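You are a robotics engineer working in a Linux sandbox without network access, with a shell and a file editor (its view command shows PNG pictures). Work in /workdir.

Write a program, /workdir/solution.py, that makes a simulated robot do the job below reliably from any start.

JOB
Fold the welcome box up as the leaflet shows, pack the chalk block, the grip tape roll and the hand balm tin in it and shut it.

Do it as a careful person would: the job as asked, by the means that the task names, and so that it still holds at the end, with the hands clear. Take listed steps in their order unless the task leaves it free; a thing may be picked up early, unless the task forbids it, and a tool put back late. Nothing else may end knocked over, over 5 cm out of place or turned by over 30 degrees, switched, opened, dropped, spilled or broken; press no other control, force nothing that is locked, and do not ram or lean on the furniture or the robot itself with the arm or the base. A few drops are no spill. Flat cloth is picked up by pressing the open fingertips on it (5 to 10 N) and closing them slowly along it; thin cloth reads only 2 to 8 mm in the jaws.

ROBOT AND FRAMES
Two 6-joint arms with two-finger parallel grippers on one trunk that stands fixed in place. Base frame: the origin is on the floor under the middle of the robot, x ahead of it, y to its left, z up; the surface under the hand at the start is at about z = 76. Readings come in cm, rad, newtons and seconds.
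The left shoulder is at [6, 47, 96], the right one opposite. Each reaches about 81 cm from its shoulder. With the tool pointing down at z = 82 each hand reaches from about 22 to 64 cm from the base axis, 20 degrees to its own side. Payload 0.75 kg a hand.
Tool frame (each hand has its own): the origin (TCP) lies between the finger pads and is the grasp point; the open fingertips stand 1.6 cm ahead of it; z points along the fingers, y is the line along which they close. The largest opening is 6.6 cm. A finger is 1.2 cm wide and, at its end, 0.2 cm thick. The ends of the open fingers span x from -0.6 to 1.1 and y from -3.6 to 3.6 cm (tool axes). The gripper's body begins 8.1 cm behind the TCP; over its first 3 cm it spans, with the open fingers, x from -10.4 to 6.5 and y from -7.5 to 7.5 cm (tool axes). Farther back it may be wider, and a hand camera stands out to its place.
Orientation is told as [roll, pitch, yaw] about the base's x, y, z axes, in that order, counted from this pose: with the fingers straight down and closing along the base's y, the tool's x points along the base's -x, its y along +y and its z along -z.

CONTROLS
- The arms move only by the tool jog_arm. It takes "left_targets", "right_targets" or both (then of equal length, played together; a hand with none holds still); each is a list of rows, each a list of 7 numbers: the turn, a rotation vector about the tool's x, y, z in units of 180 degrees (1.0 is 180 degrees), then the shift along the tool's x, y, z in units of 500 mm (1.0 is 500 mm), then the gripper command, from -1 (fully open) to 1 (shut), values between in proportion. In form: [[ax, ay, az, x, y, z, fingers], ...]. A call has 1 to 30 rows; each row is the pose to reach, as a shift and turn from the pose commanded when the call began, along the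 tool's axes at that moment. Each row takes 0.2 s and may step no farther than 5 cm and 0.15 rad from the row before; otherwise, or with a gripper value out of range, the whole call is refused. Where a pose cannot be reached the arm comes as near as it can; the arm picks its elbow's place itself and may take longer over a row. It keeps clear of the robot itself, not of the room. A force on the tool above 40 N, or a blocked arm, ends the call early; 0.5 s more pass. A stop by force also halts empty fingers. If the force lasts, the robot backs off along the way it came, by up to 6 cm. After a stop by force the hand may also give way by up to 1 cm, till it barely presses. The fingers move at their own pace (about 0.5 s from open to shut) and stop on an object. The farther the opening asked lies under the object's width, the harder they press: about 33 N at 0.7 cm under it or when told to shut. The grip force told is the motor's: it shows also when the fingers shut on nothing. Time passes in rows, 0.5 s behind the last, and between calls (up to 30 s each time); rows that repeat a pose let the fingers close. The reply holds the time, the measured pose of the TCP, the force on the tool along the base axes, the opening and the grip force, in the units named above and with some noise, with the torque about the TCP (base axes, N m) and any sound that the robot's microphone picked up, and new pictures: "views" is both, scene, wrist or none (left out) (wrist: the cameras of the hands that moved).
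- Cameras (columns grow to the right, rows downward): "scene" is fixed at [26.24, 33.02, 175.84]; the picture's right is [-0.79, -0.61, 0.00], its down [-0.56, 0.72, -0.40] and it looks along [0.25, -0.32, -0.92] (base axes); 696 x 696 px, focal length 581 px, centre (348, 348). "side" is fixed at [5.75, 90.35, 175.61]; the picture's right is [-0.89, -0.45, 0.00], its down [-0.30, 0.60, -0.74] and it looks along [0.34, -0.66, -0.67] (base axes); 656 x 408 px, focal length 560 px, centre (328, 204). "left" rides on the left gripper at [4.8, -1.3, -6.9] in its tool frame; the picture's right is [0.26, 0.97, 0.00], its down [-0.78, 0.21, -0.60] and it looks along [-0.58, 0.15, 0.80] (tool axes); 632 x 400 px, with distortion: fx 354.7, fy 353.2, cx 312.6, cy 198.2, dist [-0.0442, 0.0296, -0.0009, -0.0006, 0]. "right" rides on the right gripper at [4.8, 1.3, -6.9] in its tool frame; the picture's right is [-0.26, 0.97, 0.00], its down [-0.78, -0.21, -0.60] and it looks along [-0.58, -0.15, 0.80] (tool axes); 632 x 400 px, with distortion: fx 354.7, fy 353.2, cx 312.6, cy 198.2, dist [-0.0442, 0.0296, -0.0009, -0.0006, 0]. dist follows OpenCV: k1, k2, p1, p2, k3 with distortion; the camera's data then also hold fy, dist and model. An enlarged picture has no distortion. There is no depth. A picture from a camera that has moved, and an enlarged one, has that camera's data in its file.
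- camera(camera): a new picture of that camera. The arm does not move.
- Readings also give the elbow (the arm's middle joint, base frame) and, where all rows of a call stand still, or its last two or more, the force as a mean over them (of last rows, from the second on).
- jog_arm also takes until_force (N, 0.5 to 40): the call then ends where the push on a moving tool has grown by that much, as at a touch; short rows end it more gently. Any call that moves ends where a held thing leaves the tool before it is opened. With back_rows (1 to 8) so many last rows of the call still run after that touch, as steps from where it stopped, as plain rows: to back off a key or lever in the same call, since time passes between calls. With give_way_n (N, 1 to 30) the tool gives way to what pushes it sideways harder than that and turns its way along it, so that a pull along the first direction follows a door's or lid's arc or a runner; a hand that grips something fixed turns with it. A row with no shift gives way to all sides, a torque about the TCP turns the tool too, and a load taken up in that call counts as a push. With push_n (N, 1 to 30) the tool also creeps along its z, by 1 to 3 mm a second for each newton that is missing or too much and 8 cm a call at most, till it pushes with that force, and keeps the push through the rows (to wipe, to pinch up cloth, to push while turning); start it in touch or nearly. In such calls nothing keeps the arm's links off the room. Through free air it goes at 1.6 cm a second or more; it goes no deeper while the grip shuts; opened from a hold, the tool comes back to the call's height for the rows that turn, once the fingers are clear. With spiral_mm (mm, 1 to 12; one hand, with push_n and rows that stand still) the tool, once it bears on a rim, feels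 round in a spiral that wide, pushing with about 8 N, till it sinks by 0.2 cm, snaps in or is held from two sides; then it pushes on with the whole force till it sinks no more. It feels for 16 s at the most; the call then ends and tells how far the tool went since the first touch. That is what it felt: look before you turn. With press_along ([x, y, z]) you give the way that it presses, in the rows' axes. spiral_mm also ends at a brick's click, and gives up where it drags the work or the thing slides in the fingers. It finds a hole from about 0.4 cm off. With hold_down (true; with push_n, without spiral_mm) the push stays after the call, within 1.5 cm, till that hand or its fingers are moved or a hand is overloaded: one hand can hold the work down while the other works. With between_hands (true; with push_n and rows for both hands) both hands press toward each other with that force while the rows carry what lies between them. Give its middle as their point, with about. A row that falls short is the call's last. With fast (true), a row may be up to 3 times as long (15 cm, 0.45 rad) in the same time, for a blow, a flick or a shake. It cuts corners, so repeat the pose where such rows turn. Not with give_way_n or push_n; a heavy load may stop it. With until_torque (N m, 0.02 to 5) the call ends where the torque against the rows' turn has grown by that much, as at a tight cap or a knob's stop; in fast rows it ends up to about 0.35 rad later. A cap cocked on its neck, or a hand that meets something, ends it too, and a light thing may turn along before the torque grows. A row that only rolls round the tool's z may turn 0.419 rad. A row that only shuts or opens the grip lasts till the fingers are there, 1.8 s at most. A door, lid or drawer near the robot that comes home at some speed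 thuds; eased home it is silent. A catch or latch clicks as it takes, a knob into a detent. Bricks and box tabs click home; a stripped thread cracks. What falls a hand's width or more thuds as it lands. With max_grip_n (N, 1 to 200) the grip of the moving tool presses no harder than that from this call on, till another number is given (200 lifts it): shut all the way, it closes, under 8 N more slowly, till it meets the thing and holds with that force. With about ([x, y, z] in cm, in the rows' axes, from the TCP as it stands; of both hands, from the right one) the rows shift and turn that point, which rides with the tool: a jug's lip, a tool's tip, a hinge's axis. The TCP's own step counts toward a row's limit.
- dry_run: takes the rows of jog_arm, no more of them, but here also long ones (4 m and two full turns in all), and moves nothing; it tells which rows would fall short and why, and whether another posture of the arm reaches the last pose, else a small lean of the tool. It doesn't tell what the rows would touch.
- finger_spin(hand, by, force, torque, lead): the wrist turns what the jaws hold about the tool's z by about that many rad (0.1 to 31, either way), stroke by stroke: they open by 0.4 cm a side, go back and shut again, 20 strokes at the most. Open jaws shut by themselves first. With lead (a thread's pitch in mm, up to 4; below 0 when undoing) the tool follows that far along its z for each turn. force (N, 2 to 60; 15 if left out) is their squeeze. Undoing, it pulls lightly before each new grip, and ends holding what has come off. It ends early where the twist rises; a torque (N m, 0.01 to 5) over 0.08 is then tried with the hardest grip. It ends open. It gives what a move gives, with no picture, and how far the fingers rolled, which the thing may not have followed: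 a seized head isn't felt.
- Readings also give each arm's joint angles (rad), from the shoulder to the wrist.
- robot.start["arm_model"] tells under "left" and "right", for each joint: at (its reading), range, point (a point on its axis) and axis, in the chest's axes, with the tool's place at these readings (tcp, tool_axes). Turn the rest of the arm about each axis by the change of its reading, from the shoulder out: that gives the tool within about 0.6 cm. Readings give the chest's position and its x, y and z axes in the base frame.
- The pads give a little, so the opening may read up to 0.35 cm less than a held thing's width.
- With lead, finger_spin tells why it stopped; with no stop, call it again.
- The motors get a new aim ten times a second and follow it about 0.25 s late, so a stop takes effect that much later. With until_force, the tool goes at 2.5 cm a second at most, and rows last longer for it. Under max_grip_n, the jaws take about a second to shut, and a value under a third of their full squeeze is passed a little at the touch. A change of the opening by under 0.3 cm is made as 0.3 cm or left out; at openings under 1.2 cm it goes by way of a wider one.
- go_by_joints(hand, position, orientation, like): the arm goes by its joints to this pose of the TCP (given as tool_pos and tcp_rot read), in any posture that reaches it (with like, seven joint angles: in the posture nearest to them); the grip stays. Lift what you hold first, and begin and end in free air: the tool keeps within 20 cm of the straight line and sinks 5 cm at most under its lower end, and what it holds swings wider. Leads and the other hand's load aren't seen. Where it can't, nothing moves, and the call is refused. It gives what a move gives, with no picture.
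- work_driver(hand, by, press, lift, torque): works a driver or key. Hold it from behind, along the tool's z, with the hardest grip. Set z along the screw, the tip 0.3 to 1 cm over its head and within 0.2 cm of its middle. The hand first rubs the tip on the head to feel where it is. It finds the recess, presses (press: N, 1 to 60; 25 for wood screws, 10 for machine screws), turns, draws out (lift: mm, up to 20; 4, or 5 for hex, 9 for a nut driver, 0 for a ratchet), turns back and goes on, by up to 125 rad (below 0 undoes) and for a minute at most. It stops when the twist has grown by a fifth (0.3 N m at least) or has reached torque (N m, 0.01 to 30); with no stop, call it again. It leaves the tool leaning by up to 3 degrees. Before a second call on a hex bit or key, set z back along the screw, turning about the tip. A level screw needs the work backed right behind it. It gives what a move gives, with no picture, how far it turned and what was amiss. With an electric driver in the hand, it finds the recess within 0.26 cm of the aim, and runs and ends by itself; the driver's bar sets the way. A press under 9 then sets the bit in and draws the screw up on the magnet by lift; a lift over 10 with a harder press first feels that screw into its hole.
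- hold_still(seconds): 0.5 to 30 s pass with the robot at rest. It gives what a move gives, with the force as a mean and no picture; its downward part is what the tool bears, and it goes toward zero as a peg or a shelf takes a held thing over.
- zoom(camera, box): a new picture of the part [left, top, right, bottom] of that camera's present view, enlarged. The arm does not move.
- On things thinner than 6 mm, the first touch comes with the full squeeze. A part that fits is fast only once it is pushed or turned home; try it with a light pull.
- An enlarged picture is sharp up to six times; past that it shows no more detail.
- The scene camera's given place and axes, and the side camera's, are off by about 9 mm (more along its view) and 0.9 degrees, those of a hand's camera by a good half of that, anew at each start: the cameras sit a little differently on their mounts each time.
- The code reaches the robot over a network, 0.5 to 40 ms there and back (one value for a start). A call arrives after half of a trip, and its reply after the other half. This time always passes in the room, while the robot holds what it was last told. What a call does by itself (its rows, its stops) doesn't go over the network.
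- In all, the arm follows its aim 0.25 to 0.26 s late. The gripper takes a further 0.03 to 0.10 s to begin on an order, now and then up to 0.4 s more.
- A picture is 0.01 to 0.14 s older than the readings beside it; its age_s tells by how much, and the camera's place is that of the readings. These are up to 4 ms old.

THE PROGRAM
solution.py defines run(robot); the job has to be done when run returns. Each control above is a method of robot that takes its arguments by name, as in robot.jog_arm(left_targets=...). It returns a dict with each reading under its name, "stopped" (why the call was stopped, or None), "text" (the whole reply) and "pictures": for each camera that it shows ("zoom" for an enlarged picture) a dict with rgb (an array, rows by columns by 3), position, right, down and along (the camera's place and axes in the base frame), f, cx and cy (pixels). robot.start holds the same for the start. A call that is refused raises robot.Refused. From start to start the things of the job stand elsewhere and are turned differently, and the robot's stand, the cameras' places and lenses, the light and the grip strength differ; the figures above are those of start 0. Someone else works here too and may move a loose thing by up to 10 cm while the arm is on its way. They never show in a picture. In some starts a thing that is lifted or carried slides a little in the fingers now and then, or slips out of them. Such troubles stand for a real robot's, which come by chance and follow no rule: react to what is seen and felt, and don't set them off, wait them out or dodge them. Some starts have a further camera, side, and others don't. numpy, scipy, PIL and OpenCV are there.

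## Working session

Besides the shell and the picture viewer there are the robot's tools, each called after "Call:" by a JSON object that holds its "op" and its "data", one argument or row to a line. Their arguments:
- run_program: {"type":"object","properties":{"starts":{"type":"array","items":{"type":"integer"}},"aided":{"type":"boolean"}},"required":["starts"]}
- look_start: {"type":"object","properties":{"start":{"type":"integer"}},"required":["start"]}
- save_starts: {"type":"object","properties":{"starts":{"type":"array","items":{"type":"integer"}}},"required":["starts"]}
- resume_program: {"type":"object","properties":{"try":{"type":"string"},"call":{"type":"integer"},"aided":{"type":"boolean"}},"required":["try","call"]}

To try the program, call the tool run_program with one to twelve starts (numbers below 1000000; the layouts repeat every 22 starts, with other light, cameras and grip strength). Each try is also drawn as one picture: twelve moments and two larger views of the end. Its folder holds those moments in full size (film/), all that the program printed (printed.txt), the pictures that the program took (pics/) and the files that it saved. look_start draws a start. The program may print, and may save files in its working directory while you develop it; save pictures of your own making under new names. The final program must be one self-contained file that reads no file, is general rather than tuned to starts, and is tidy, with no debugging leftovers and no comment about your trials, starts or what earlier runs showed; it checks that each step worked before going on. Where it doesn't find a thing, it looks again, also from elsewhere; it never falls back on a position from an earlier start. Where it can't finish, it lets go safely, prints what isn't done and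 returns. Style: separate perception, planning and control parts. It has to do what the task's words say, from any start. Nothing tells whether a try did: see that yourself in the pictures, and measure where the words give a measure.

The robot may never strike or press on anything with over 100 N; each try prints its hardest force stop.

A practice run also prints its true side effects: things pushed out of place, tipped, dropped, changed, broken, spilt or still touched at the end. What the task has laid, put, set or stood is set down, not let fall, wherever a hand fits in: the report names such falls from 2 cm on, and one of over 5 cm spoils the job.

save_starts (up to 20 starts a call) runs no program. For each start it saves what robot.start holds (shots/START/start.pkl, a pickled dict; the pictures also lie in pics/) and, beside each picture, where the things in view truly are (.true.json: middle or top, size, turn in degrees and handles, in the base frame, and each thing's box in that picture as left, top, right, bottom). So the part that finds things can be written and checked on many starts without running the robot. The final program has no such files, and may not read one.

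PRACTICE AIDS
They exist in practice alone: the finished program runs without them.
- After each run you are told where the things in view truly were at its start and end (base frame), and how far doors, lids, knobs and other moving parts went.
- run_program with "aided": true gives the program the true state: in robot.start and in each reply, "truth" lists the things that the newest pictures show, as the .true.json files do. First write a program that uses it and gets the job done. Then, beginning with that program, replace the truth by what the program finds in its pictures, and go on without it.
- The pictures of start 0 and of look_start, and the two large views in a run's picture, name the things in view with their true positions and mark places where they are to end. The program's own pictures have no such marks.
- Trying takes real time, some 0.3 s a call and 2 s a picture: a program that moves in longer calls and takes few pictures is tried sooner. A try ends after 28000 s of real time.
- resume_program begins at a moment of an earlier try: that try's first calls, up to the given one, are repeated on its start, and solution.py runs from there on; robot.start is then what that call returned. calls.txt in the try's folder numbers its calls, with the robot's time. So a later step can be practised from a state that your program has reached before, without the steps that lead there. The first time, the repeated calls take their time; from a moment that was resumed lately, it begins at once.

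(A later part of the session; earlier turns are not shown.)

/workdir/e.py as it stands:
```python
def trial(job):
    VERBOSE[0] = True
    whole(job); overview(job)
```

```bash
cd /workdir && ls && wc -l a_geo.py b_see.py c_plan.py d_hand.py e_job.py dev.py e.py && cat sh.sh && cat lg.sh
```

```text
a_geo.py
b_see.py
b_see_old.py
c_plan.py
cal0.py
crop.py
d_hand.py
dev.py
e.py
e_job.py
e_roll.py
e_shut.py
fit0.py
fitarm.py
geo.py
lg.sh
lib0.py
lib1.py
log.txt
mk.py
mk.sh
montage.py
old
pics
pin.py
plot.py
rect.py
runs
sh.sh
shots
sm.sh
solution.py
start0
sub.py
t2.py
t3.py
t_col.py
t_data.py
t_find.py
t_force.py
t_force2.py
t_force3.py
t_goods.py
t_goods2.py
t_log.py
t_obs.py
t_pin.py
t_plan.py
t_reach.py
t_see.py
top.py
v
   319 a_geo.py
   473 b_see.py
   438 c_plan.py
   155 d_hand.py
   464 e_job.py
   147 dev.py
     3 e.py
  1999 total
#!/bin/bash
# sh.sh RUN_START : the shutting part of a log
awk '/STAGE shut|resume off/{f=1} f' runs/$1/log.txt | sed 's/ front=89 top=88 inner=92 / /; s/[lr]s=[0-9]* \?//g; s/[lr][fb]e=[0-9]* \?//g; s/inner=[0-9]* \?//; s/[lr]w=[0-9]* \?//g; s/top=[0-9]* \?//; s/front=[0-9]* \?//' | grep -v "${X:-zzz}" | cut -c1-${W:-130} | head -${N:-34}
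#!/bin/bash
# lg.sh RUN [START] : compact log
cut -c1-${W:-190} runs/$1_start${2:-0}/log.txt | sed "${S:-s/zzz//}"
```

```bash
cd /workdir && cat e_job.py
```

```text
# ----------------------------------------------------------------------------------------------
# Control: looking
# ----------------------------------------------------------------------------------------------

class Lookout:
    """Takes the cameras to where they are needed, and keeps what is known of the box and the goods."""

    VIEWS = {'left': ((0, 10, 0), (-90, 5, 30), (90, 5, -30), (0, -15, 0), (-90, 5, -30), (90, 5, 30), (0, 30, 0)),
             'right': ((0, -15, 0), (-90, 5, 45), (90, 5, -45), (-45, -15, 30), (45, -15, -30), (0, -35, 0))}

    def __init__(self, robot):
        self.robot = robot
        self.left, self.right = Hand(robot, 'left'), Hand(robot, 'right')
        self.tracker = Tracker({'left': self.left.model, 'right': self.right.model}, Box(45, 20, 0))
        self.clutter, self.goods = None, {}

    @property
    def box(self):
        return self.tracker.box

    @property
    def clear_height(self):
        return max(self.box.height + 3, TABLE + 9)

    def view(self, camera, reply=None):
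        return self.tracker.view_of(camera, self.robot.camera(camera=camera)['pictures'][camera], reply)

    def overview(self):
        self.left.park()
        self.right.park()
        return self.view('scene')

    def view_by(self, hand, pose):
        (self.right if hand is self.left else self.left).park()
        hand.travel(pose, self.clear_height, wait=1)
        return self.view(hand.name, hand.reply)

    def survey(self):
        """Finds the flat blank, and what else is on the table."""
        for _ in range(3):
            view = self.overview()
            self.tracker.expect(TableMap(view, view.given).find(self.box, np.arange(-180, 180, 4.0)))
            if self.tracker.observe(view):
                break
        self.clutter = TableMap(view, self.tracker.pose_of(view)).clutter(self.box)

    def calibrate(self, hand, target):
        """Looks at the box from many sides, which shows how far the hand truly is from where it is read."""
        seen = 0
        for twist, lean, roll in self.VIEWS[hand.name]:
            pose = view_from(hand.model, self.box.at(*target), twist, 24, lean, roll, self.box.height + 3)
            seen += bool(pose) and self.tracker.observe(self.view_by(hand, pose))
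        if seen < 2:
            raise Trouble('the %s hand does not make out the box' % hand.name)

    def inspect(self, target, *names):
        """Looks at a point of the box, from ever other places, until the box and these creases are made out."""
        hand, seen = self.left, False
        local = (target - self.box.origin) @ self.box.axes
        for twist in (0, -80, 80, None, 0, -40, 40, -120):
            if twist is None:
                seen = seen or self.relocate()
                continue
            pose = view_from(hand.model, self.box.at(*local), twist, 26, 10, lowest=self.box.height + 3)
            if pose and self.tracker.observe(self.view_by(hand, pose)):
                seen = True
                if all(self.tracker.doubt(name) < 2 for name in names):
                    return
        if not seen:
            raise Trouble('the box is not made out')

    def relocate(self):
        """Seeks the box all round where it should be; tells whether it is found."""
        self.tracker.expect(self.box, 7.0, stirred=2.0)
        return self.tracker.observe(self.overview())

    def sight(self, view, name, near, spread):
        """Seeks a good in a picture and notes where it is. Unless it stays near where it was, it may lie on the
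        board or on the table."""
        finder = GoodsFinder(view, self.tracker.pose_of(view))
        good = finder.find(name, near, spread)
        if good and name in self.goods and (over_box(self.box, good) or norm(good.place - near) > 2.5):
            level = TABLE + (CARD if over_box(self.box, good) else BOARD / 2 * (near[2] > TABLE))
            good = finder.find(name, np.append(near[:2], level), spread)
        if good:
            self.goods[name] = good
        return good

    def seek(self, *names):
        """Finds goods where they were last, or else anywhere that an arm reaches: from above, then with each hand."""
        overview = self.overview()
        for name in names:
            near = self.goods[name].place if name in self.goods else np.array([42.0, -5.0, TABLE + BOARD])
            spots = ((self.right, *near[:2]), (self.left, *self.box.origin[:2]), (self.right, 36, -8), (self.right, 52, -12),
                     (self.left, 36, 8), (self.left, 52, 12))
            poses = [(hand, view_from(hand.model, np.array([max(x, 36), y, TABLE]), 0, 32, lowest=self.box.height + 3))
                     for hand, x, y in spots]
            views = itertools.chain([overview], (self.view_by(hand, pose) for hand, pose in poses if pose))
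            if not any(self.sight(view, name, near, 28) for view in views):
                raise Trouble('the %s is not found' % name)


# ----------------------------------------------------------------------------------------------
# Control: the job
# ----------------------------------------------------------------------------------------------

SIDES = 'left side', 'right side'
LOCKED = {'front': 89.5, 'top': 88, 'inner': 92, 'left side': 89.3, 'right side': 89.3, 'left front ear': 90, 'right front ear': 90}


class Job(Lookout):

    def tow(self, name, x, y, yaw):
        """Takes the box by a side wall, which that also stands up, and slides it to about this place."""
        hand = self.left
        route = [self.box] + slide_route(self.clutter, self.box, self.box.moved(x, y, yaw), hand.model.shoulder)
        setting, held = easiest(hand.model, [towing(route, name, facing) for facing in (1, -1)], lambda plan: plan[1])
        hand.travel(setting[0], self.box.height + 2)
        hand.follow(setting[1:], pace=1.5)
        hand.follow(held[:1], wait=3, max_grip_n=20)
        hand.follow(held[1:], pace=1.5)
        hand.let_go(2.4, 5)
        self.tracker.expect(route[-1], 1.5, stirred=2.0)
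        self.inspect(self.box.at(0, 3))

    def drag_nearer(self):
        hand, box = self.left, self.box
        nearer = box.origin + 8 * unit((hand.model.shoulder - box.origin) * [1, 1, 0])
        route = [box] + slide_route(self.clutter, box, box.moved(*nearer[:2], box.yaw), hand.model.shoulder)
        setting, along = dragging(route, hand.model.shoulder)
        hand.travel(setting[0], box.height + 5)
        hand.follow(setting[1:] + along, wait=1)
        hand.let_go(OPEN, 4)
        self.tracker.expect(route[-1], 3.0, stirred=1.0)
        self.inspect(self.box.at(0, 3))

    def keep_at(self, x, y, yaw, slack):
        """Tows the box to this place unless it is within so many cm of it."""
        for _ in range(2):
            if norm(self.box.origin[:2] - (x, y)) + abs(wrap(self.box.yaw - yaw)) / 4 <= slack:
                return
            self.tow(max(SIDES, key=lambda name: min(self.box.angles[name], 65)), x, y, yaw)
            slack += 4

    def stroke(self, setting, stroke, pinching=False, dwell=0):
        """Sets a tip down, bends a flap, and comes back as far as the flap springs back; tells whether nothing stopped it."""
        hand, steps = self.left, list(stroke.values())
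        hand.travel(setting[0], self.box.height + 2)
        if pinching:
            whole = (hand.follow(setting[1:], pace=0.4, wait=1) and hand.grip(0, wait=5, max_grip_n=8)
                     and hand.follow([step.using(0) for step in steps]))
        else:
            whole = (hand.follow(setting[1:2], pace=1.5) and hand.follow(setting[2:] + steps[:1], pace=0.5, wait=2, max_grip_n=8)
                     and hand.follow([step for angle, step in stroke.items() if angle < 100] or steps[:1], pace=0.5)
                     and hand.follow([step for angle, step in stroke.items() if angle >= 100] or steps[-1:], pace=0.5, wait=1,
                                     max_grip_n=20))
        self.note('bent to %.0f' % max(stroke))
        if whole and (hand.gap > 4 or not pinching):
            if dwell:
                self.robot.hold_still(seconds=dwell)
            back = [step.using(force=step.force / 3) for angle, step in stroke.items() if angle > 0.55 * max(stroke) - 12]
            hand.follow(back[::-2])
        hand.let_go(min(hand.gap + 0.8, OPEN))
        return whole

    def fold_flap(self, name, least, top, dwell=8, place=None):
        """Bends a flap as far as the top angle, again and again, until it rests at the least angle or more."""
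        model, stops = self.left.model, 0
        for dip in (0, 1, 0, 2, -0.7) * 2:
            if self.box.angles[name] >= least:
                return
            if place:
                self.keep_at(*place)
            rest = self.box.angles[name]
            jaws = easiest_stance(model, self.box, [name], rest < 8)
            firm = max(firmness(jaws, model.shoulder) - 2 * stops, 8)
            if rest < 8:
                overhang = max(4.75 * cosd(self.box.angles['top']), 0) if name == 'front' else 0.0
                stops += not self.stroke(*pinch(jaws, SHAPES[name], max(rest, 0), overhang, firm, dip), pinching=True)
            else:
                stops += not self.stroke(*sweep(jaws, SHAPES[name], rest, top, firm), dwell=dwell)
            self.tracker.expect(self.box, 1.0, [((name,), 0, 110)] + [(('top',), 55, 105)] * (name == 'front'), 1.0)
            self.inspect(jaws.pivot - 3 * jaws.out, name)
        if self.box.angles[name] < least - 4:
            raise Trouble('the %s does not stay up' % name)

    def fold_ear(self, name, least, top, dwell=0):
        for _ in range(4):
            if self.box.angles[name] >= least:
                return
            plans = [ear_sweep(self.box, name, facing, self.box.angles[name], top) for facing in (1, -1)]
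            self.stroke(*easiest(self.left.model, plans), dwell=dwell)
            self.tracker.expect(self.box, 1.0, [((name,), 0, 110)], 2.0)
            self.inspect(self.box.crease(name)[0], name)
        if self.box.angles[name] < least - 4:
            raise Trouble('the %s does not stay in' % name)

    def find_blank(self):
        self.survey()
        self.tracker.lock({'inner': 0})
        self.calibrate(self.left, (0, 3))

    def fold_sides(self):
        """One side is raised where the blank lies; it is the handle by which the blank comes to a free place."""
        model = self.left.model
        if max(self.box.angles[name] for name in SIDES) < 45:
            for _ in range(2):
                if max(ease(model, sweeping(jaws)) for jaws in stances(self.box, SIDES)) < 0.18:
                    self.drag_nearer()
            self.fold_flap(easiest_stance(model, self.box, SIDES).name, 45, 146)
        self.keep_at(42, 30, 0, 3)
        for name in SIDES:
            self.fold_flap(name, 80, 146, place=(41, 30, 0, 8))

    def fold_ears(self):
        for name in ('left front ear', 'left back ear', 'right front ear', 'right back ear'):
            self.keep_at(41, 30, 0, 8)
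            self.fold_ear(name, 65, 145)

    def fold_front(self):
        """The crease below the wall's top is bent while the card still lies flat, where the table backs it."""
        if self.box.angles['front'] < 8:
            self.fold_flap('top', 76, 172, place=(40, 34, 0, 10))
        self.fold_flap('front', 42, 92, place=(40, 37, 0, 11))

    def roll_over(self):
        for name in SIDES:
            self.tow(name, 40, 22, 5)
        self.calibrate(self.right, (0, 0))
        for _ in range(3):
            self.left.clicks = 0
            self.press_inner_wall()
            for along in (4.5, -4.5):
                if 0 < self.left.clicks < 2:
                    self.seat_tabs(Jaws(self.box, 'front', 1, 0, along), True)
            if self.left.clicks:
                self.tracker.lock(LOCKED)
                self.tracker.expect(self.box, 1.0, stirred=2.0)
                return self.inspect(self.box.at(0, 0))
            self.tracker.lock({})
            self.tracker.expect(self.box, 1.5, [(('front',), 35, 92), (('top',), 60, 100), (('inner',), 0, 95)], 3.0)
            self.inspect(self.box.at(0, -5), 'front')
            self.keep_at(40, 22, 5, 2.5)
        raise Trouble('the tabs do not click home')

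    def press_inner_wall(self):
        """The left hand holds the front wall up, the right presses the inner wall over the ears, the left takes it home."""
        left, right, box = self.left, self.right, self.box
        jaws = Jaws(box, 'front', 1, 20, -2.3)
        (setting, holding), (around, squeeze) = holding_up(jaws, box.angles['front']), squeezing(box, jaws)
        pressing = easiest(right.model, [pressing_over(box, tilt, lean) for tilt in range(10, 50, 5) for lean in (25, 32)])
        left.park()
        right.travel(pressing[0].withdrawn(9, 0), TABLE + 18)
        left.travel(setting[0], box.height + 2)
        left.follow(setting[1:2], pace=1.5)
        left.follow(setting[2:] + holding[:1], pace=0.5, wait=2, max_grip_n=8)
        left.follow(holding, pace=0.5, wait=1); self.note('held')
        right.follow(pressing, pace=0.3, wait=1); self.note('pressing')
        left.let_go(OPEN, 5)
        left.travel(around[0], TABLE + 7)
        left.follow(around[1:] + squeeze[:2], pace=0.4, wait=1, max_grip_n=200); self.note('on it')
        right.follow([pressing[-1].withdrawn(12)], pace=1.5)
        for step in squeeze[2:]:
            left.follow([step], pace=0.3, wait=1)
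        self.note('down')
        self.seat_tabs(jaws)

    def seat_tabs(self, jaws, anew=False):
        """Squeezes the double wall at its foot and rocks it, so that the tabs drop into their slots."""
        hand = self.left
        if anew:
            around = jaws.middle(-0.3, 0.3, 90, 3.5)
            hand.travel(around.withdrawn(6), TABLE + 7)
            hand.follow([around])
        hand.grip(0, wait=6, max_grip_n=200)
        for roll in (6, 0, 6, 0):
            hand.follow([jaws.middle(0.2 - hand.gap / 2, 0.25 + hand.gap / 2 * sind(roll), 90 - roll, 0)], pace=0.3, wait=2)
        self.note('squeezed %.2f' % hand.gap)
        hand.grip(1.6)
        hand.let_go(3.0)

    def fold_lid_flaps(self):
        self.fold_flap('right wing', 86, 150, place=(42, 26, -3, 4))
        self.fold_flap('left wing', 86, 150, place=(45, 26, -8, 4))
        self.fold_flap('flap', 50, 112, 0, (44, 25, -5, 6))

    def raise_back(self):
        """The right hand holds the box down while the left lifts the lid by its flap."""
        left, right = self.left, self.right
        for _ in range(3):
            if self.box.angles['back'] < 15:
                self.keep_at(43, 26, -5, 5)
                for name in ('left back ear', 'right back ear'):
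                    self.fold_ear(name, 83, 150, 8)
            self.keep_at(41, 20, -12, 2)
            box = self.box
            pin = easiest(right.model, [pinning(box, tilt, lean) for tilt in range(25, 55, 5) for lean in (10, 20, 30)])
            setting, lift, crease = easiest(left.model, [lifting(box, facing, lean) for lean in (25, 15) for facing in (-1, 1)])
            left.travel(setting[0], box.height + 4)
            right.travel(pin[0].withdrawn(9, 0), TABLE + 18)
            right.follow(pin[:1], pace=1.5)
            right.follow(pin[1:], wait=2)
            left.follow(setting[1:])
            left.follow(lift[:1], wait=4, max_grip_n=20)
            if left.follow(lift, wait=1):
                self.note('raised')
                self.robot.hold_still(seconds=8)
                left.follow(crease[:9], wait=5); self.note('creased')
                left.follow(crease[9:], wait=1)
            left.let_go(3.0)
            right.follow([pin[0], pin[0].withdrawn(9)], pace=1.5)
            self.tracker.expect(box.bent({'back': 46, 'lid': 25}), 0.7, [(('back',), 0, 70), (('lid',), 0, 60)], 2.0)
            self.inspect(box.at(0, 5, 4), 'back', 'lid')
            if self.box.angles['back'] > 35 and self.box.angles['back'] + self.box.angles['lid'] > 60:
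                return
        raise Trouble('the back wall does not stay up')

    def others(self, name):
        return [good for good in self.goods.values() if good.name != name]

    def carry(self, hand, name, tilts, place, facing, height):
        """Looks at a good from close by, takes it and sets it down at a place. Tells whether it was set down."""
        was = self.goods[name]
        way = easiest(hand.model, grasps(hand.model, was, self.others(name), self.box, tilts),
                      lambda way: carrying(was.place, place, facing, height, *way), 0.15)
        good = self.sight(self.view_by(hand, carrying(was.place, place, facing, height, *way)[0]), name, was.place, 12)
        if good is None or norm(good.place - was.place) > 2.5:
            return False
        turned, opening = wrap(4 * (good.yaw - was.yaw)) / 4 * (name == CHALK), way[2]
        _, held, above, laid = carrying(good.place, place, facing, height, way[0] + turned, *way[1:])
        hand.follow([held.withdrawn(5, opening), held.using(opening)], wait=1)
        width = 4.0 if name == CHALK else 4.5
        if hand.lag[2] < 0.8 and hand.grip(0, wait=6, max_grip_n=15) and hand.gap > width - 0.4:
            self.note('taken', hand.name)
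            self.goods[name] = Good(name, *(good.place + place) / 2)
            if hand.travel(above, above.tip[2]) and hand.gap > 2.0 and hand.follow([laid], pace=0.8, wait=1):
                hand.settle(laid)
                self.note('laid', hand.name)
                self.goods[name], opening = Good(name, *place, facing + 90 * (hand.gap > 4.4)), hand.gap + 1.0
                hand.grip(opening)
                hand.let_go(opening, 7)
                return True
        hand.let_go(opening, 7)
        return False

    def pack(self, name):
        """The left hand packs a good; what lies beyond its reach the right hand brings nearer first."""
        left, right = self.left, self.right
        for _ in range(8):
            good, others = self.goods[name], self.others(name)
            if packed(self.box, good):
                return
            if max(ease(left.model, [gripping(good.place, *way[:2]).withdrawn(back) for back in (0, 8)])
                   for way in grasps(left.model, good, others, self.box, (10, 25))) < 0.12:
                spot = handover_place(self.clutter, self.box, others + [good], (left.model.shoulder, right.model.shoulder))
                if self.carry(right, name, (10, 20, 30, 40), spot, atan2d(*(spot - left.model.shoulder)[1::-1]) + 90, 4.6):
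                    continue
            else:
                slot = slot_for(self.box, name, [other for other in others if over_box(self.box, other)])
                if self.carry(left, name, (10, 18, 25), slot, self.box.yaw, 5.6):
                    self.tracker.expect(self.box, 0.5, stirred=1.0)
                    self.inspect(self.box.at(0, 1))
                    if self.sight(self.view('left', left.reply), name, slot, 9):
                        continue
            self.seek(name)
        raise Trouble('the %s is not in the box' % name)

    def pack_all(self):
        self.seek(*Good.SHAPES)
        for name in Good.SHAPES:
            self.pack(name)

    def shut(self):
        for lever in (1.8, 2.2, 1.5, 2.4):
            self.keep_at(41, 20, -12, 6)
            box = self.box
            self.lower_lid(lever)
            self.tracker.expect(box.bent({'back': 87.5, 'lid': 92.5}), 0.8, [(('back',), 40, 90), (('lid',), 20, 97)], 2.0)
            self.inspect(box.at(0, 0, 4), 'lid')
            if self.box.angles['back'] + self.box.angles['lid'] > 175:
                return
            self.tracker.expect(self.box, 0.0, [(('flap',), 10, 90)])
            self.inspect(self.box.crease('flap')[0])
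        raise Trouble('the lid does not stay shut')

    def lower_lid(self, lever):
        """The left hand brings the lid down against the right, which then tucks the flap in and presses the lid home."""
        left, right, box = self.left, self.right, self.box
        setting, stroke = easiest(left.model, [cupping(box, facing, lean) for lean in (0, 15, -15, 30, -30) for facing in (-1, 1)])
        tilt = easiest(right.model, (40, 45, 50, 55), lambda tilt: steps_in(tucking(lowered(box, 0 * UP), tilt, lever)), 0.2)
        stop = [touching(box, tilt, y, 3.2) for y in (-8.5, -7.35)]
        left.travel(setting[0], box.height + 3)
        right.travel(stop[0].withdrawn(6), TABLE + 18)
        right.follow(stop, wait=1)
        left.follow(setting[1:], pace=1.5)
        left.follow(stroke[:3], pace=0.6, wait=1); self.note('lid 62')
        tuck, guide, press = tucking(lowered(box, left.lag), tilt, lever)
        away = stop[0].shifted(-2.5 * box.axes[:, 1])
        right.follow([stop[0], away, away.shifted((tuck[0].tip - away.tip) * UP), tuck[0]], pace=1.5)
        right.follow(tuck[1:], pace=0.4, wait=1); self.note('flap in', 'right')
        for guiding, lowering in zip(guide, stroke[3:]):
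            right.follow([guiding], pace=0.4, wait=1)
            left.follow([lowering], pace=0.4, wait=1); self.note('lowered', 'right')
        right.settle(guide[-1], 0.8); self.note('settled', 'right')
        tucked = right.actual.tip[2] < guide[-1].tip[2] + 0.7
        right.follow([guide[-1].shifted(-1.2 * box.axes[:, 1]), guide[-1].withdrawn(4)], pace=0.6)
        if tucked:
            left.follow(stroke[-1:], pace=0.4, wait=2); self.note('off', 'right')
            right.follow(press, pace=0.6, wait=1)
            right.settle(press[-1]); self.note('pressed', 'right')
            self.robot.hold_still(seconds=8)
        else:
            right.follow(stop[:1])
            left.follow(stroke[2::-1])
        left.let_go(OPEN, 12)
        right.follow([right.meant.shifted(3 * UP), press[0].withdrawn(8)])

    def recover(self):
        """Lets go of everything and finds out afresh how the box lies."""
        for hand in (self.left, self.right):
            if not hand.parked and hand.aim:
                hand.let_go(min(hand.gap + 1.5, OPEN))
        self.tracker.expect(self.box, 1.5, stirred=4.0)
        self.inspect(self.box.at(0, 0))

    def attempt(self, stage):
        """Does a stage of the job, beginning it again after trouble; returns what kept it from being done, if anything."""
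        trouble = None
        for _ in range(3):
            try:
                if trouble and self.clutter is not None:
                    self.recover()
                return stage()
            except (Trouble, self.robot.Refused) as new:
                trouble = new
                self.note('TROUBLE %s' % new)
        return trouble

    def withdraw(self):
        for hand in (self.left, self.right):
            with contextlib.suppress(Trouble, self.robot.Refused):
                if not hand.parked and hand.aim and hand.squeeze > 3:
                    hand.let_go(OPEN)
                hand.park()

    def note(self, what, camera='left'):
        pass


def run(robot):
    job = Job(robot)
    stages = [('finding the blank', job.find_blank), ('folding up the sides', job.fold_sides),
              ('folding in the ears', job.fold_ears), ('folding up the front wall', job.fold_front),
              ('rolling the inner wall over', job.roll_over), ("creasing the lid's wings and flap", job.fold_lid_flaps),
              ('folding up the back wall', job.raise_back), ('packing the goods', job.pack_all), ('shutting the box', job.shut)]
    while stages:
        trouble = job.attempt(stages[0][1])
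        if trouble:
            print('Stopped, as %s. Not done: %s.' % (trouble, '; '.join(what for what, _ in stages)))
            break
        stages.pop(0)
    job.withdraw()
```

```bash
cd /workdir && cat c_plan.py
```

```text
# ----------------------------------------------------------------------------------------------
# Planning
# ----------------------------------------------------------------------------------------------

class Step:
    """A pose of the fingertips, with the opening asked for and the force that they are to push with."""

    def __init__(self, tip, axes, opening=None, force=(0.0, 0.0, 0.0)):
        self.tip, self.axes, self.opening, self.force = np.array(tip, float), axes, opening, np.array(force, float)

    def shifted(self, shift, opening=None):
        return Step(self.tip + shift, self.axes, self.opening if opening is None else opening)

    def withdrawn(self, distance, opening=None):
        return self.shifted(-distance * self.axes[:, 2], opening)

    def using(self, opening=None, force=None):
        return Step(self.tip, self.axes, self.opening if opening is None else opening,
                    self.force if force is None else force)


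def ease(model, steps):
    """How far the arm stays from its limits (rad) along the steps; below 0 where it can't follow them."""
    least, q = np.inf, None
    for step in steps:
        q = model.joints(step.tip, step.axes, q)
        least = min(least, model.margin(q))
        if least < 0:
            break
    return least


def steps_in(plan):
    if isinstance(plan, Step):
        return [plan]
    return [step for part in (plan.values() if isinstance(plan, dict) else plan) for step in steps_in(part)]


def easiest(model, choices, steps_of=steps_in, enough=0.3):
    """The first of the choices whose steps leave the arm enough room, or else the one that leaves the most."""
    merits = [min(ease(model, steps_of(choice)), enough) for choice in choices]
    if max(merits, default=-1) < 0:
        raise Trouble('the %s arm cannot reach' % model.hand)
    return choices[int(np.argmax(merits))]


def view_from(model, target, twist, distance, lean=0.0, roll=0.0, lowest=TABLE + 9):
    """A pose from which the hand's camera sees the target past its fingers; twist 0 looks away from the shoulder."""
    outward = unit((target - model.shoulder) * [1, 1, 0])
    axes = about(UP, atan2d(outward[1], outward[0]) + twist) @ about([1, 0, 0], roll) @ about([0, 1, 0], lean) @ DOWN
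    sight = axes @ model.mount[1] @ unit([0.0, -0.15, 1.0])
    tip = target - distance * sight + axes @ (TIP - model.mount[0])
    if tip[0] < 26:
        return None
    tip = np.maximum(tip, [30, -np.inf, max(lowest, TABLE + 9)])
    for _ in range(40):
        if ease(model, [Step(tip, axes)]) > 0.1:
            return Step(tip, axes, OPEN)
        tip = tip - unit((tip - model.shoulder) * [1, 1, 0])
    return None


def slide_route(clutter, box, goal, shoulder):
    """Places of the box on a way to about the goal, on which it keeps off the clutter as well as it can."""
    def apart(point):
        return np.square(TableMap.PLACES - point[:2]).sum(2)

    yaws = box.yaw + wrap(goal.yaw - box.yaw) * np.clip(np.linspace(-0.2, 1.1, 16), 0, 1)
    costs, too_far = [1e4 * apart(box.origin)], 20 * np.maximum(np.sqrt(apart(shoulder)) - 53, 0) ** 2
    for yaw in yaws:
        shape = cv2.blur(TableMap.stamp(box.moved(0, 0, yaw)).astype('f4'), (7, 7))
        reached = costs[-1]
        for axis in (0, 1):
            reached = np.min([np.roll(reached, step, axis) + 0.5 * step ** 2 for step in range(-8, 9)], 0)
        costs.append(reached + too_far + 0.5 * cv2.filter2D(clutter, -1, shape, borderType=cv2.BORDER_REPLICATE))
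    route, pull = [goal], 40.0
    for cost, yaw in zip(costs[::-1], yaws[::-1]):
        cell = np.unravel_index((cost + pull * apart(route[-1].origin)).argmin(), cost.shape)
        route.append(box.moved(*TableMap.PLACES[cell], yaw))
        pull = 0.5 / TableMap.CELL ** 2
    return route[:0:-1]


class Jaws:
    """Poses of jaws that close across a crease; the hand faces either way along it and may lean that way."""

    def __init__(self, box, name, facing, lean=0.0, along=0.0):
        pivot, self.axis, self.out = box.crease(name)
        self.pivot, self.rise = pivot + along * self.axis, np.cross(self.axis, self.out)
        self.name, self.facing, self.lean = name, facing, lean

    def towards(self, angle):
        """The way that the flap points when it is bent by this angle."""
        return self.out * cosd(angle) + self.rise * sind(angle)

    def middle(self, out, up, angle, opening, force=(0, 0, 0)):
        """The jaws, parallel to a flap at this angle, with the middle between the tips here."""
        tip = self.pivot + out * self.out + up * self.rise + 0.57 * abs(sind(self.lean)) * self.towards(angle)
        axes = axes_from(-self.towards(angle), self.facing * self.axis) @ about([0, 1, 0], self.lean)
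        return Step(tip, axes, opening, force)

    def inner(self, out, up, angle, gap, opening=None, force=(0, 0, 0)):
        """The same with the inner fingertip here and the outer one a gap away."""
        step = self.middle(out, up, angle, gap if opening is None else opening, force)
        step.tip += gap / 2 * self.towards(angle - 90)
        return step


LEVEL = 90 - atan2d(CARD, OPEN)
STEEPEST, FIRM, LIGHT = 43.0, 15.0, 11.0


class Flap:
    """A flap seen along its crease."""

    def __init__(self, name, width):
        self.name, self.width = name, width

    def point(self, angle, radius=None, outside=0.0):
        """How far out from the crease and up a point of the flap is: its edge, unless a radius is given."""
        along = heading(angle)[:2]
        return (self.width if radius is None else radius) * along + outside * np.array([along[1], -along[0]])


SHAPES = {name: Flap(name, width) for name, width in (
    ('left side', 4.31), ('right side', 4.31), ('left wing', 3.51), ('right wing', 3.51), ('flap', 3.46), ('top', 4.75),
    ('front', 4.46), ('lid', 13.33))}


def firmness(jaws, shoulder):
    """How hard the inner tip presses (N): less where the arm stretches out in the stroke, since its friction then
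    adds to the force at which the robot stops."""
    return FIRM - (FIRM - LIGHT) * np.clip(0.5 - jaws.out @ unit((jaws.pivot - shoulder) * [1, 1, 0]), 0, 1)


def pinch(jaws, flap, start, overhang=0.0, firm=FIRM, dip=0.0):
    """The jaws squeeze a flat flap between its edge and the card behind the crease, and roll over the inner tip;
    the outer tip may dip by some degrees. Returns the steps down to the card, and those of the stroke by the flap's angle."""
    out, deep = flap.point(start)
    behind, low, level = OPEN - 0.15 - out - overhang, CARD / 2, LEVEL - dip
    push, inner, stroke = -firm * (UP + 0.25 * jaws.out), -behind - 0.45, {}
    for angle in np.arange(start, 58, 3.0):
        out, up = flap.point(angle) + (behind, 0)
        gap = math.sqrt(out ** 2 + up ** 2 - deep ** 2)
        roll = atan2d(up, out) - atan2d(deep, gap)
        stroke[angle] = jaws.inner(inner - 0.01 * (angle - start), low + 0.2 * sind(roll), level + 0.3 + roll, gap, force=push)
    return [jaws.inner(inner + 0.8, low + 1.5, level - 1.5, OPEN), jaws.inner(inner + 0.7, low + 0.2, level - 1.5, OPEN),
            jaws.inner(inner, low + 0.17, level - 1.5, OPEN), jaws.inner(inner, low, level - 0.5, OPEN, force=push / 2),
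            jaws.inner(inner, low, level, OPEN, force=push)], stroke


def sweep(jaws, flap, start, top, firm=FIRM):
    """The inner tip stays on the card behind the crease while the outer finger bends a raised flap on.
    Returns the steps down to the card, and the steps of the stroke by the flap's angle."""
    def face(angle, radius=None):
        return flap.point(angle, radius, CARD / 2) - (0, CARD / 2)

    def rolled(angle, deep):
        """The roll at which the outer tip reaches so far past the flap's edge."""
        out, up = face(angle) + (anchor, 0)
        on_edge = atan2d(up, out) - math.degrees(math.asin(min(deep / math.hypot(out, up), 1)))
        if on_edge + 90 < angle or math.hypot(out, up) < deep:
            return atan2d(up - deep * sind(angle), out - deep * cosd(angle))
        return on_edge

    out, up = face(start)
    deep, stroke = min(0.62 * flap.width, up), {}
    anchor = min(math.sqrt((OPEN - 0.45) ** 2 + deep ** 2 - up ** 2) - out, flap.width + 0.3)
    for angle in np.linspace(start, min(top, 146), math.ceil((min(top, 146) - start) / 4) + 1):
        out, up = face(angle) + (anchor, 0)
        rolling = rolled(angle, deep)
        roll = min(max(rolling, min(angle - 68, rolled(angle, 0.42 * flap.width))), STEEPEST)
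        gap = room = out * cosd(roll) + up * sind(roll)
        if roll + 90 < angle:
            gap = (out * sind(angle) - up * cosd(angle)) / sind(angle - roll)
        if gap < 1.3 or room < 0.25 or (rolling > STEEPEST and angle - roll < 62):
            break
        wedged = np.clip((70 - angle + roll) / 30, 0, 1)
        press = firm * (0.8 + 0.2 * wedged)
        stroke[angle] = jaws.inner(-anchor, CARD / 2 + 0.2 * sind(roll), 90 + roll, gap, gap - 0.5 * wedged, -press * UP)
        if len(stroke) == 1:
            down = jaws.inner(-anchor, CARD / 2, 90 + roll, OPEN, force=-press * UP)
        reached, outer = angle, gap * heading(roll)[:2] - (anchor, 0)
    if 137 < reached < top - 2:
        radius = min((outer - face(reached, 0)) @ heading(reached)[:2], flap.width - 0.8)
        for angle in np.linspace(reached, top, math.ceil((top - reached) / 3) + 1)[1:]:
            share = min((angle - reached) / 15, 1)
            inner = np.array([-anchor - share * (flap.width + 1.2 - anchor), 0.1 + 0.6 * share])
            across = face(angle, radius) - inner
            stroke[angle] = jaws.inner(inner[0], inner[1] + CARD / 2, 90 + atan2d(across[1], across[0]), norm(across),
                                       force=-min(20 / radius, firm) * UP)
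    return [down.withdrawn(5.5), down.shifted(0.3 * UP), down], stroke


def stances(box, names, leans=(0, -12, 12, -24, 24)):
    return [Jaws(box, name, facing, lean) for lean in leans for name in names for facing in (1, -1)]


def sweeping(jaws):
    return sweep(jaws, SHAPES[jaws.name], 26, 138)[1].values()


def easiest_stance(model, box, names, pinching=False):
    """The jaws for one of these flaps. For a pinch they lean little, or the outer tip would meet the edge with a corner only."""
    if pinching:
        return easiest(model, stances(box, names, (0, 8, -8, 12, -12)),
                       lambda jaws: pinch(jaws, SHAPES[jaws.name], 0)[1].values(), 0.12)
    return easiest(model, stances(box, names), sweeping)


def holding_up(jaws, start):
    """The inner tip stays on the base, leaning back out of the inner wall's way, while the outer finger stands the
    front wall up. Returns the steps down to the card, and those of the stroke."""
    def corner(angle):
        return SHAPES['front'].point(angle, None, CARD / 2) - (0, CARD / 2)

    anchor, steps = OPEN - 0.3 - corner(start)[0], []
    for angle, roll in np.linspace((start, 0), (86, 40), 12):
        gap = (corner(angle) + (anchor, 0)) @ heading(roll)[:2]
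        steps.append(jaws.inner(-anchor, CARD / 2 + 0.2 * sind(roll), 90 + roll, gap, gap - 0.3 * (roll < 20), -LIGHT * UP))
    down = jaws.inner(-anchor, CARD / 2 + 0.1, 92, OPEN)
    return [down.shifted(5.5 * UP), down.shifted(0.3 * UP), down.using(force=-LIGHT * UP)], steps


def from_the_front(box, tilt, lean):
    """The right hand's axes when it points into the box over the front wall, closing along that wall."""
    return box.axes @ about([1, 0, 0], tilt) @ about([0, 1, 0], -lean) @ about(UP, 90) @ DOWN


def prodding(point, push, axes, force=0.0):
    """The shut fingertips touch a point of a surface, with whichever corner leads in the way of the push."""
    return Step(point - push * (np.abs(push @ axes)[:2] @ (0.58, 0.2)), axes, 0, force * push)


def rolled_wall(box, angle, front=90):
    """The box with its front wall upright and the inner wall turned so far over."""
    return box.bent({'front': front, 'top': min(angle, 90), 'inner': max(angle - 90, 0)})


def pressing_over(box, tilt, lean):
    """Shut fingertips press the inner wall down near its edge: level, which lets the ears slip back under it, and
    on over them."""
    axes, steps = from_the_front(box, tilt, lean), []
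    for angle, force in ((62, 0), (80, 1), (94, 1.5), (84, 0), (94, 1.5), (84, 0), (94, 1.5), (107, 4)):
        wall = rolled_wall(box, angle, 85)
        steps.append(prodding(wall.on('inner', -5.0, -15.75, 0), wall.placing('inner')[0][:, 2], axes, force))
    return steps


def squeezing(box, jaws):
    """The inner fingertip takes the inner wall on down while the outer finger closes in on the front wall.
    Returns the steps down to the wall, and those of the stroke."""
    steps = []
    for angle, place, clear, force in ((110, 15.35, 0.5, 0), (118, 15.35, 0.3, 2), (127, 15.35, 0.2, 3), (136, 15.35, 0.15, 3),
                                       (145, 15.5, 0.1, 3), (147, 16.2, 0.1, 3)):
        tip = rolled_wall(box, angle, 88).on('inner', 0, -place, 0) - jaws.pivot
        steps.append(jaws.inner(tip @ jaws.out, tip[2], 90, 0.25 + clear - tip @ jaws.out, force=-force * UP))
    steps.append(jaws.inner(tip @ jaws.out, 0.25, 90, steps[-1].opening))
    return [steps[0].shifted(4 * UP, steps[0].opening + 1), steps[0].shifted(0.5 * UP)], steps


def dragging(route, shoulder):
    """Shut fingertips press on the base and draw the blank along the route. Returns the steps down, and those along."""
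    axes = about(UP, atan2d(*(route[0].origin - shoulder)[1::-1])) @ about([0, 1, 0], -20) @ DOWN
    along = [prodding(box.at(0, 0, CARD), -UP, axes, LIGHT) for box in route]
    return [along[0].shifted(3 * UP), along[0].shifted(0.3 * UP)], along


def towing(route, name, facing):
    """The jaws shut on an upright wall and take the box along the route."""
    held = [Jaws(box, name, facing).middle(0, 1.2, 90, 0) for box in route]
    out = SHAPES[name].point(route[0].angles[name])[0]
    around = Jaws(route[0], name, facing).middle(out / 2, 1.4, 90, min(out + 2.4, 5.4))
    return [around.shifted(5 * UP), around], held


def ear_sweep(box, name, facing, start, top):
    """One tip stays on the base beside the side wall while the other finger carries an ear round towards it.
    Returns the steps down to the card, and the steps of the stroke by the ear's angle."""
    pivot, axis, out = box.crease(name)
    hinge = pivot + 1.9 * axis * np.sign(axis[2])
    inward = unit(np.cross(axis, out) * [1, 1, 0])
    anchor, lean, half_width = np.array([-4.2, 2.1]), 6.0, 1.2

    def pose(finger, force):
        way = unit(finger - anchor)
        across, gap = way[0] * out + way[1] * inward, norm(finger - anchor) + 4.1 * sind(lean)
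        closing = across * cosd(lean) + UP * sind(lean)
        tip = (hinge + anchor[0] * out + anchor[1] * inward) * [1, 1, 0] + (TABLE + CARD) * UP + gap / 2 * closing
        return Step(tip, axes_from(across * sind(lean) - UP * cosd(lean), facing * np.cross(UP, across)), gap, force)

    def finger_at(angle, clear):
        along, normal = np.array([cosd(angle), sind(angle)]), np.array([sind(angle), -cosd(angle)])
        for radius in np.arange(3.4, 0.5, -0.05):
            finger = radius * along
            for _ in range(3):
                finger = radius * along + (CARD / 2 + clear + half_width * abs(unit(finger - anchor) @ along)) * normal
            if norm(finger - anchor) < OPEN - 0.45:
                break
        return finger

    down = pose(finger_at(start, 0.6), (0, 0, 0))
    stroke = {angle: pose(finger_at(angle, 0), -LIGHT * UP) for angle in np.linspace(start, top, math.ceil((top - start) / 5) + 1)}
    stroke = {angle: step for angle, step in stroke.items() if step.opening > 1.3}
    return [down.withdrawn(5.5), down.shifted(0.3 * UP), down.using(force=-LIGHT * UP)], stroke


def pinning(box, tilt, lean):
    """Shut fingertips press on the top of the front wall."""
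    point, axes = box.at(5, -6.8, 4.62), from_the_front(box, tilt, lean)
    return [prodding(point + 0.4 * UP, -UP, axes), prodding(point, -UP, axes, 12)]


def lifting(box, facing, lean):
    """The jaws shut on the tuck flap and carry it up and forward: the back wall stands up, then the lid's crease is
    bent. Returns the steps to the flap, those up to the upright wall, and those on to where it is let go."""
    def holding(back, lid, opening=0):
        angle = box.angles['flap'] - 0.14 * max(back + lid - box.angles['back'] - box.angles['lid'], 0)
        jaws = Jaws(box.bent({'back': back, 'lid': lid}), 'flap', facing, facing * lean, -4.0)
        return jaws.middle(*SHAPES['flap'].point(angle, 1.0), angle, opening)

    def path(*corners):
        return [holding(*angles) for a, b in zip(corners, corners[1:]) for angles in np.linspace(a, b, 9)]

    start = box.angles['back'], box.angles['lid']
    around = holding(*start, 2.2)
    return [around.withdrawn(5), around], path(start, (90, 18)), path((90, 18), (42, 65), (48, 32))


def cupping(box, facing, lean):
    """One tip wipes the lid over and down while the other comes to stand behind the back wall.
    Returns the steps to the lid, and those of the stroke."""
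    jaws, gap, behind = Jaws(box, 'back', facing, facing * lean), 6.2, np.array([0.25, 2.95])

    def face(back, lid, radius):
        return 4.31 * heading(back)[:2] + SHAPES['lid'].point(back + lid, radius, CARD / 2)

    back, lid = box.angles['back'], box.angles['lid']
    near = jaws.inner(*face(back, lid, 4.3) + 0.8 * heading(back + lid - 90)[:2], min(back + lid - 30, 48), gap)
    stroke = [jaws.inner(*face(90, 30, 3.9), 50, gap), jaws.inner(*face(90, 46, 4.4), 52, gap, force=-1.5 * UP)]
    for lid, force in ((62, 2.5), (66, 2.9), (71, 3.2), (77, 3.5), (85, 3.5)):
        tip = min((face(90, lid, radius) for radius in np.arange(4, 7, 0.05)), key=lambda at: abs(norm(at - behind) - gap))
        stroke.append(jaws.inner(*tip, atan2d(*((behind - tip) * (1, -1))), gap, force=-force * UP))
    return [near.withdrawn(5), near], stroke


def lowered(box, lag):
    """The box with its lid as far down as the third step of the cupping holds it, if the fingertips lag by so much."""
    outer = -box.bent({'back': 90, 'lid': 62}).placing('lid')[0][:, 2]
    return box.bent({'back': 90, 'lid': 62 - math.degrees(lag @ outer / 5.5)})


def touching(box, tilt, y, z, force=0.0, downward=False):
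    """Both fingertips, side by side and pointing in over the front wall, push inwards or downwards at this place."""
    axes = from_the_front(box, tilt, 0)
    corner, way = (-0.58, -UP) if downward else (0.58, box.axes[:, 1])
    return Step(box.at(0, y, z) + corner * axes[:, 0], axes, 4.0, force * way)


def tucking(box, tilt, lever):
    """The fingertips push the tuck flap in, about a lever's length from its crease; go down with it behind the front
    wall; and press the lid home. Returns the steps of these three."""
    _, out, high = (box.crease('flap')[0] - box.origin) @ box.axes - (0, lever + 0.15, 0)
    tuck = (out, 14, 0), (out, high - 1.0, 0), (out + 0.5, min(high - 1.7, 8.5), 1.5), (-4.9, 9.25 - lever, 4)
    guide = (-5.0, 8.4 - lever, 3), (-5.15, 7.6 - lever, 3), (-5.2, 5.2, 3)
    press = (-4.6, 8.5, 0, True), (-4.6, 6.2, 0, True), (-4.6, 4.6, 1.5, True)
    return [[touching(box, tilt, *point) for point in part] for part in (tuck, guide, press)]


def gripping(place, facing, tilt):
    """The jaws, closing level and tilted to point that way, round a good whose underside is at this place."""
    axes = about(UP, facing) @ about([0, 1, 0], -tilt) @ DOWN
    return Step(place + 0.75 * UP + 0.6 * sind(tilt) * heading(facing), axes, 0)


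def carrying(start, place, facing, height, grip_facing, tilt, opening):
    """The steps from which a good is looked at, at which it is taken, to which it is carried, and at which it is laid."""
    held, laid = gripping(start, grip_facing, tilt), gripping(place, facing, tilt)
    return (held.withdrawn(8, opening).shifted(3 * held.axes[:, 0]), held, laid.shifted((TABLE + height - place[2]) * UP),
            laid.using(force=-2 * UP))


def room_at(points, goods, box):
    """How far each point on the table is from the nearest of the goods and from the box's walls."""
    local = np.abs((points - box.origin[:2]) @ box.axes[:2, :2]) - (8.65, 6.9)
    room = np.where(local.max(-1) < 0, -local.max(-1), np.linalg.norm(np.maximum(local, 0), axis=-1)) - 0.4
    for good in goods:
        room = np.minimum(room, np.linalg.norm(points - good.place[:2], axis=-1) - (2.9 if good.name == CHALK else 2.35))
    return room


def grasps(model, good, others, box, tilts):
    """The ways to take a good, each a facing, a tilt and an opening; those that leave the fingers room come first."""
    boxed = over_box(box, good)
    outward, most = (box.yaw, 45) if boxed else (atan2d(*(good.place - model.shoulder)[1::-1]), 135)
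    if good.name == CHALK:
        sides = sorted(((wrap(good.yaw + 90 * k - outward), 4.0 + k % 2) for k in range(4)),
                       key=lambda side: abs(side[0]) + 30 * side[1])
    else:
        sides = [(twist, 4.7) for twist in (0, 30, -30, 60, -60, 90, -90)]
    ways = []
    for facing, width in [(outward + twist, width) for twist, width in sides if abs(twist) <= most]:
        opening = min(width + (1.4 if boxed else 2.5), OPEN)
        fingers = good.place[:2] + np.outer((-1, 1), heading(facing + 90)[:2]) * (opening / 2 + 0.5)
        ways += [(min(room_at(fingers, others, box).min(), 1.0), (facing, tilt, opening)) for tilt in tilts]
    return [way for room, way in ways if room > max(ways)[0] - 0.3]


def over_box(box, good):
    return bool((np.abs((good.place - box.origin) @ box.axes)[:2] < (8.65, 7.16)).all())


def packed(box, good):
    """Whether a good lies so far inside the box that the lid's wings and flap pass it."""
    return bool((np.abs((good.corners - box.at(0, 0.7)) @ box.axes)[:, :2].max(0) < (7.6, 5.6)).all())


def slot_for(box, name, others):
    """The place on the box's floor nearest to the good's own at which it keeps clear of the others."""
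    own = {CHALK: (0.0, 2.9), ROLL: (4.6, -1.3), TIN: (-4.6, -1.3)}[name]
    spots = np.array([(x, y) for x in np.linspace(-4.6, 4.6, 47) for y in np.arange(-1.3, 3.2, 0.2) if y < 1.2 or abs(x) < 1.3])
    places = np.array([box.at(x, y, CARD) for x, y in spots])
    cost = np.linalg.norm(spots - own, axis=1)
    for good in others:
        outline = cv2.convexHull(good.corners[:, :2].astype('f4'))
        cost += [20 * max(3.15 + cv2.pointPolygonTest(outline, place[:2].tolist(), True), 0) ** 2 for place in places]
    return places[cost.argmin()]


def handover_place(clutter, box, taken, shoulders):
    """A bare spot of the table, away from the box and from these goods, that both arms reach."""
    places = TableMap.PLACES
    far = np.max([np.linalg.norm(places - shoulder[:2], axis=2) for shoulder in shoulders], 0)
    behind = (places - box.origin[:2]) @ box.axes[:2, 1] > -7
    cost = (far + 40 * cv2.filter2D(clutter, -1, ring(0, 5)) + 5 * np.maximum(6.5 - room_at(places, taken, box), 0)
            + 5 * np.maximum(33 - places[..., 0], 0) + 50 * behind)
    return np.append(places[np.unravel_index(cost.argmin(), cost.shape)], TABLE)
```

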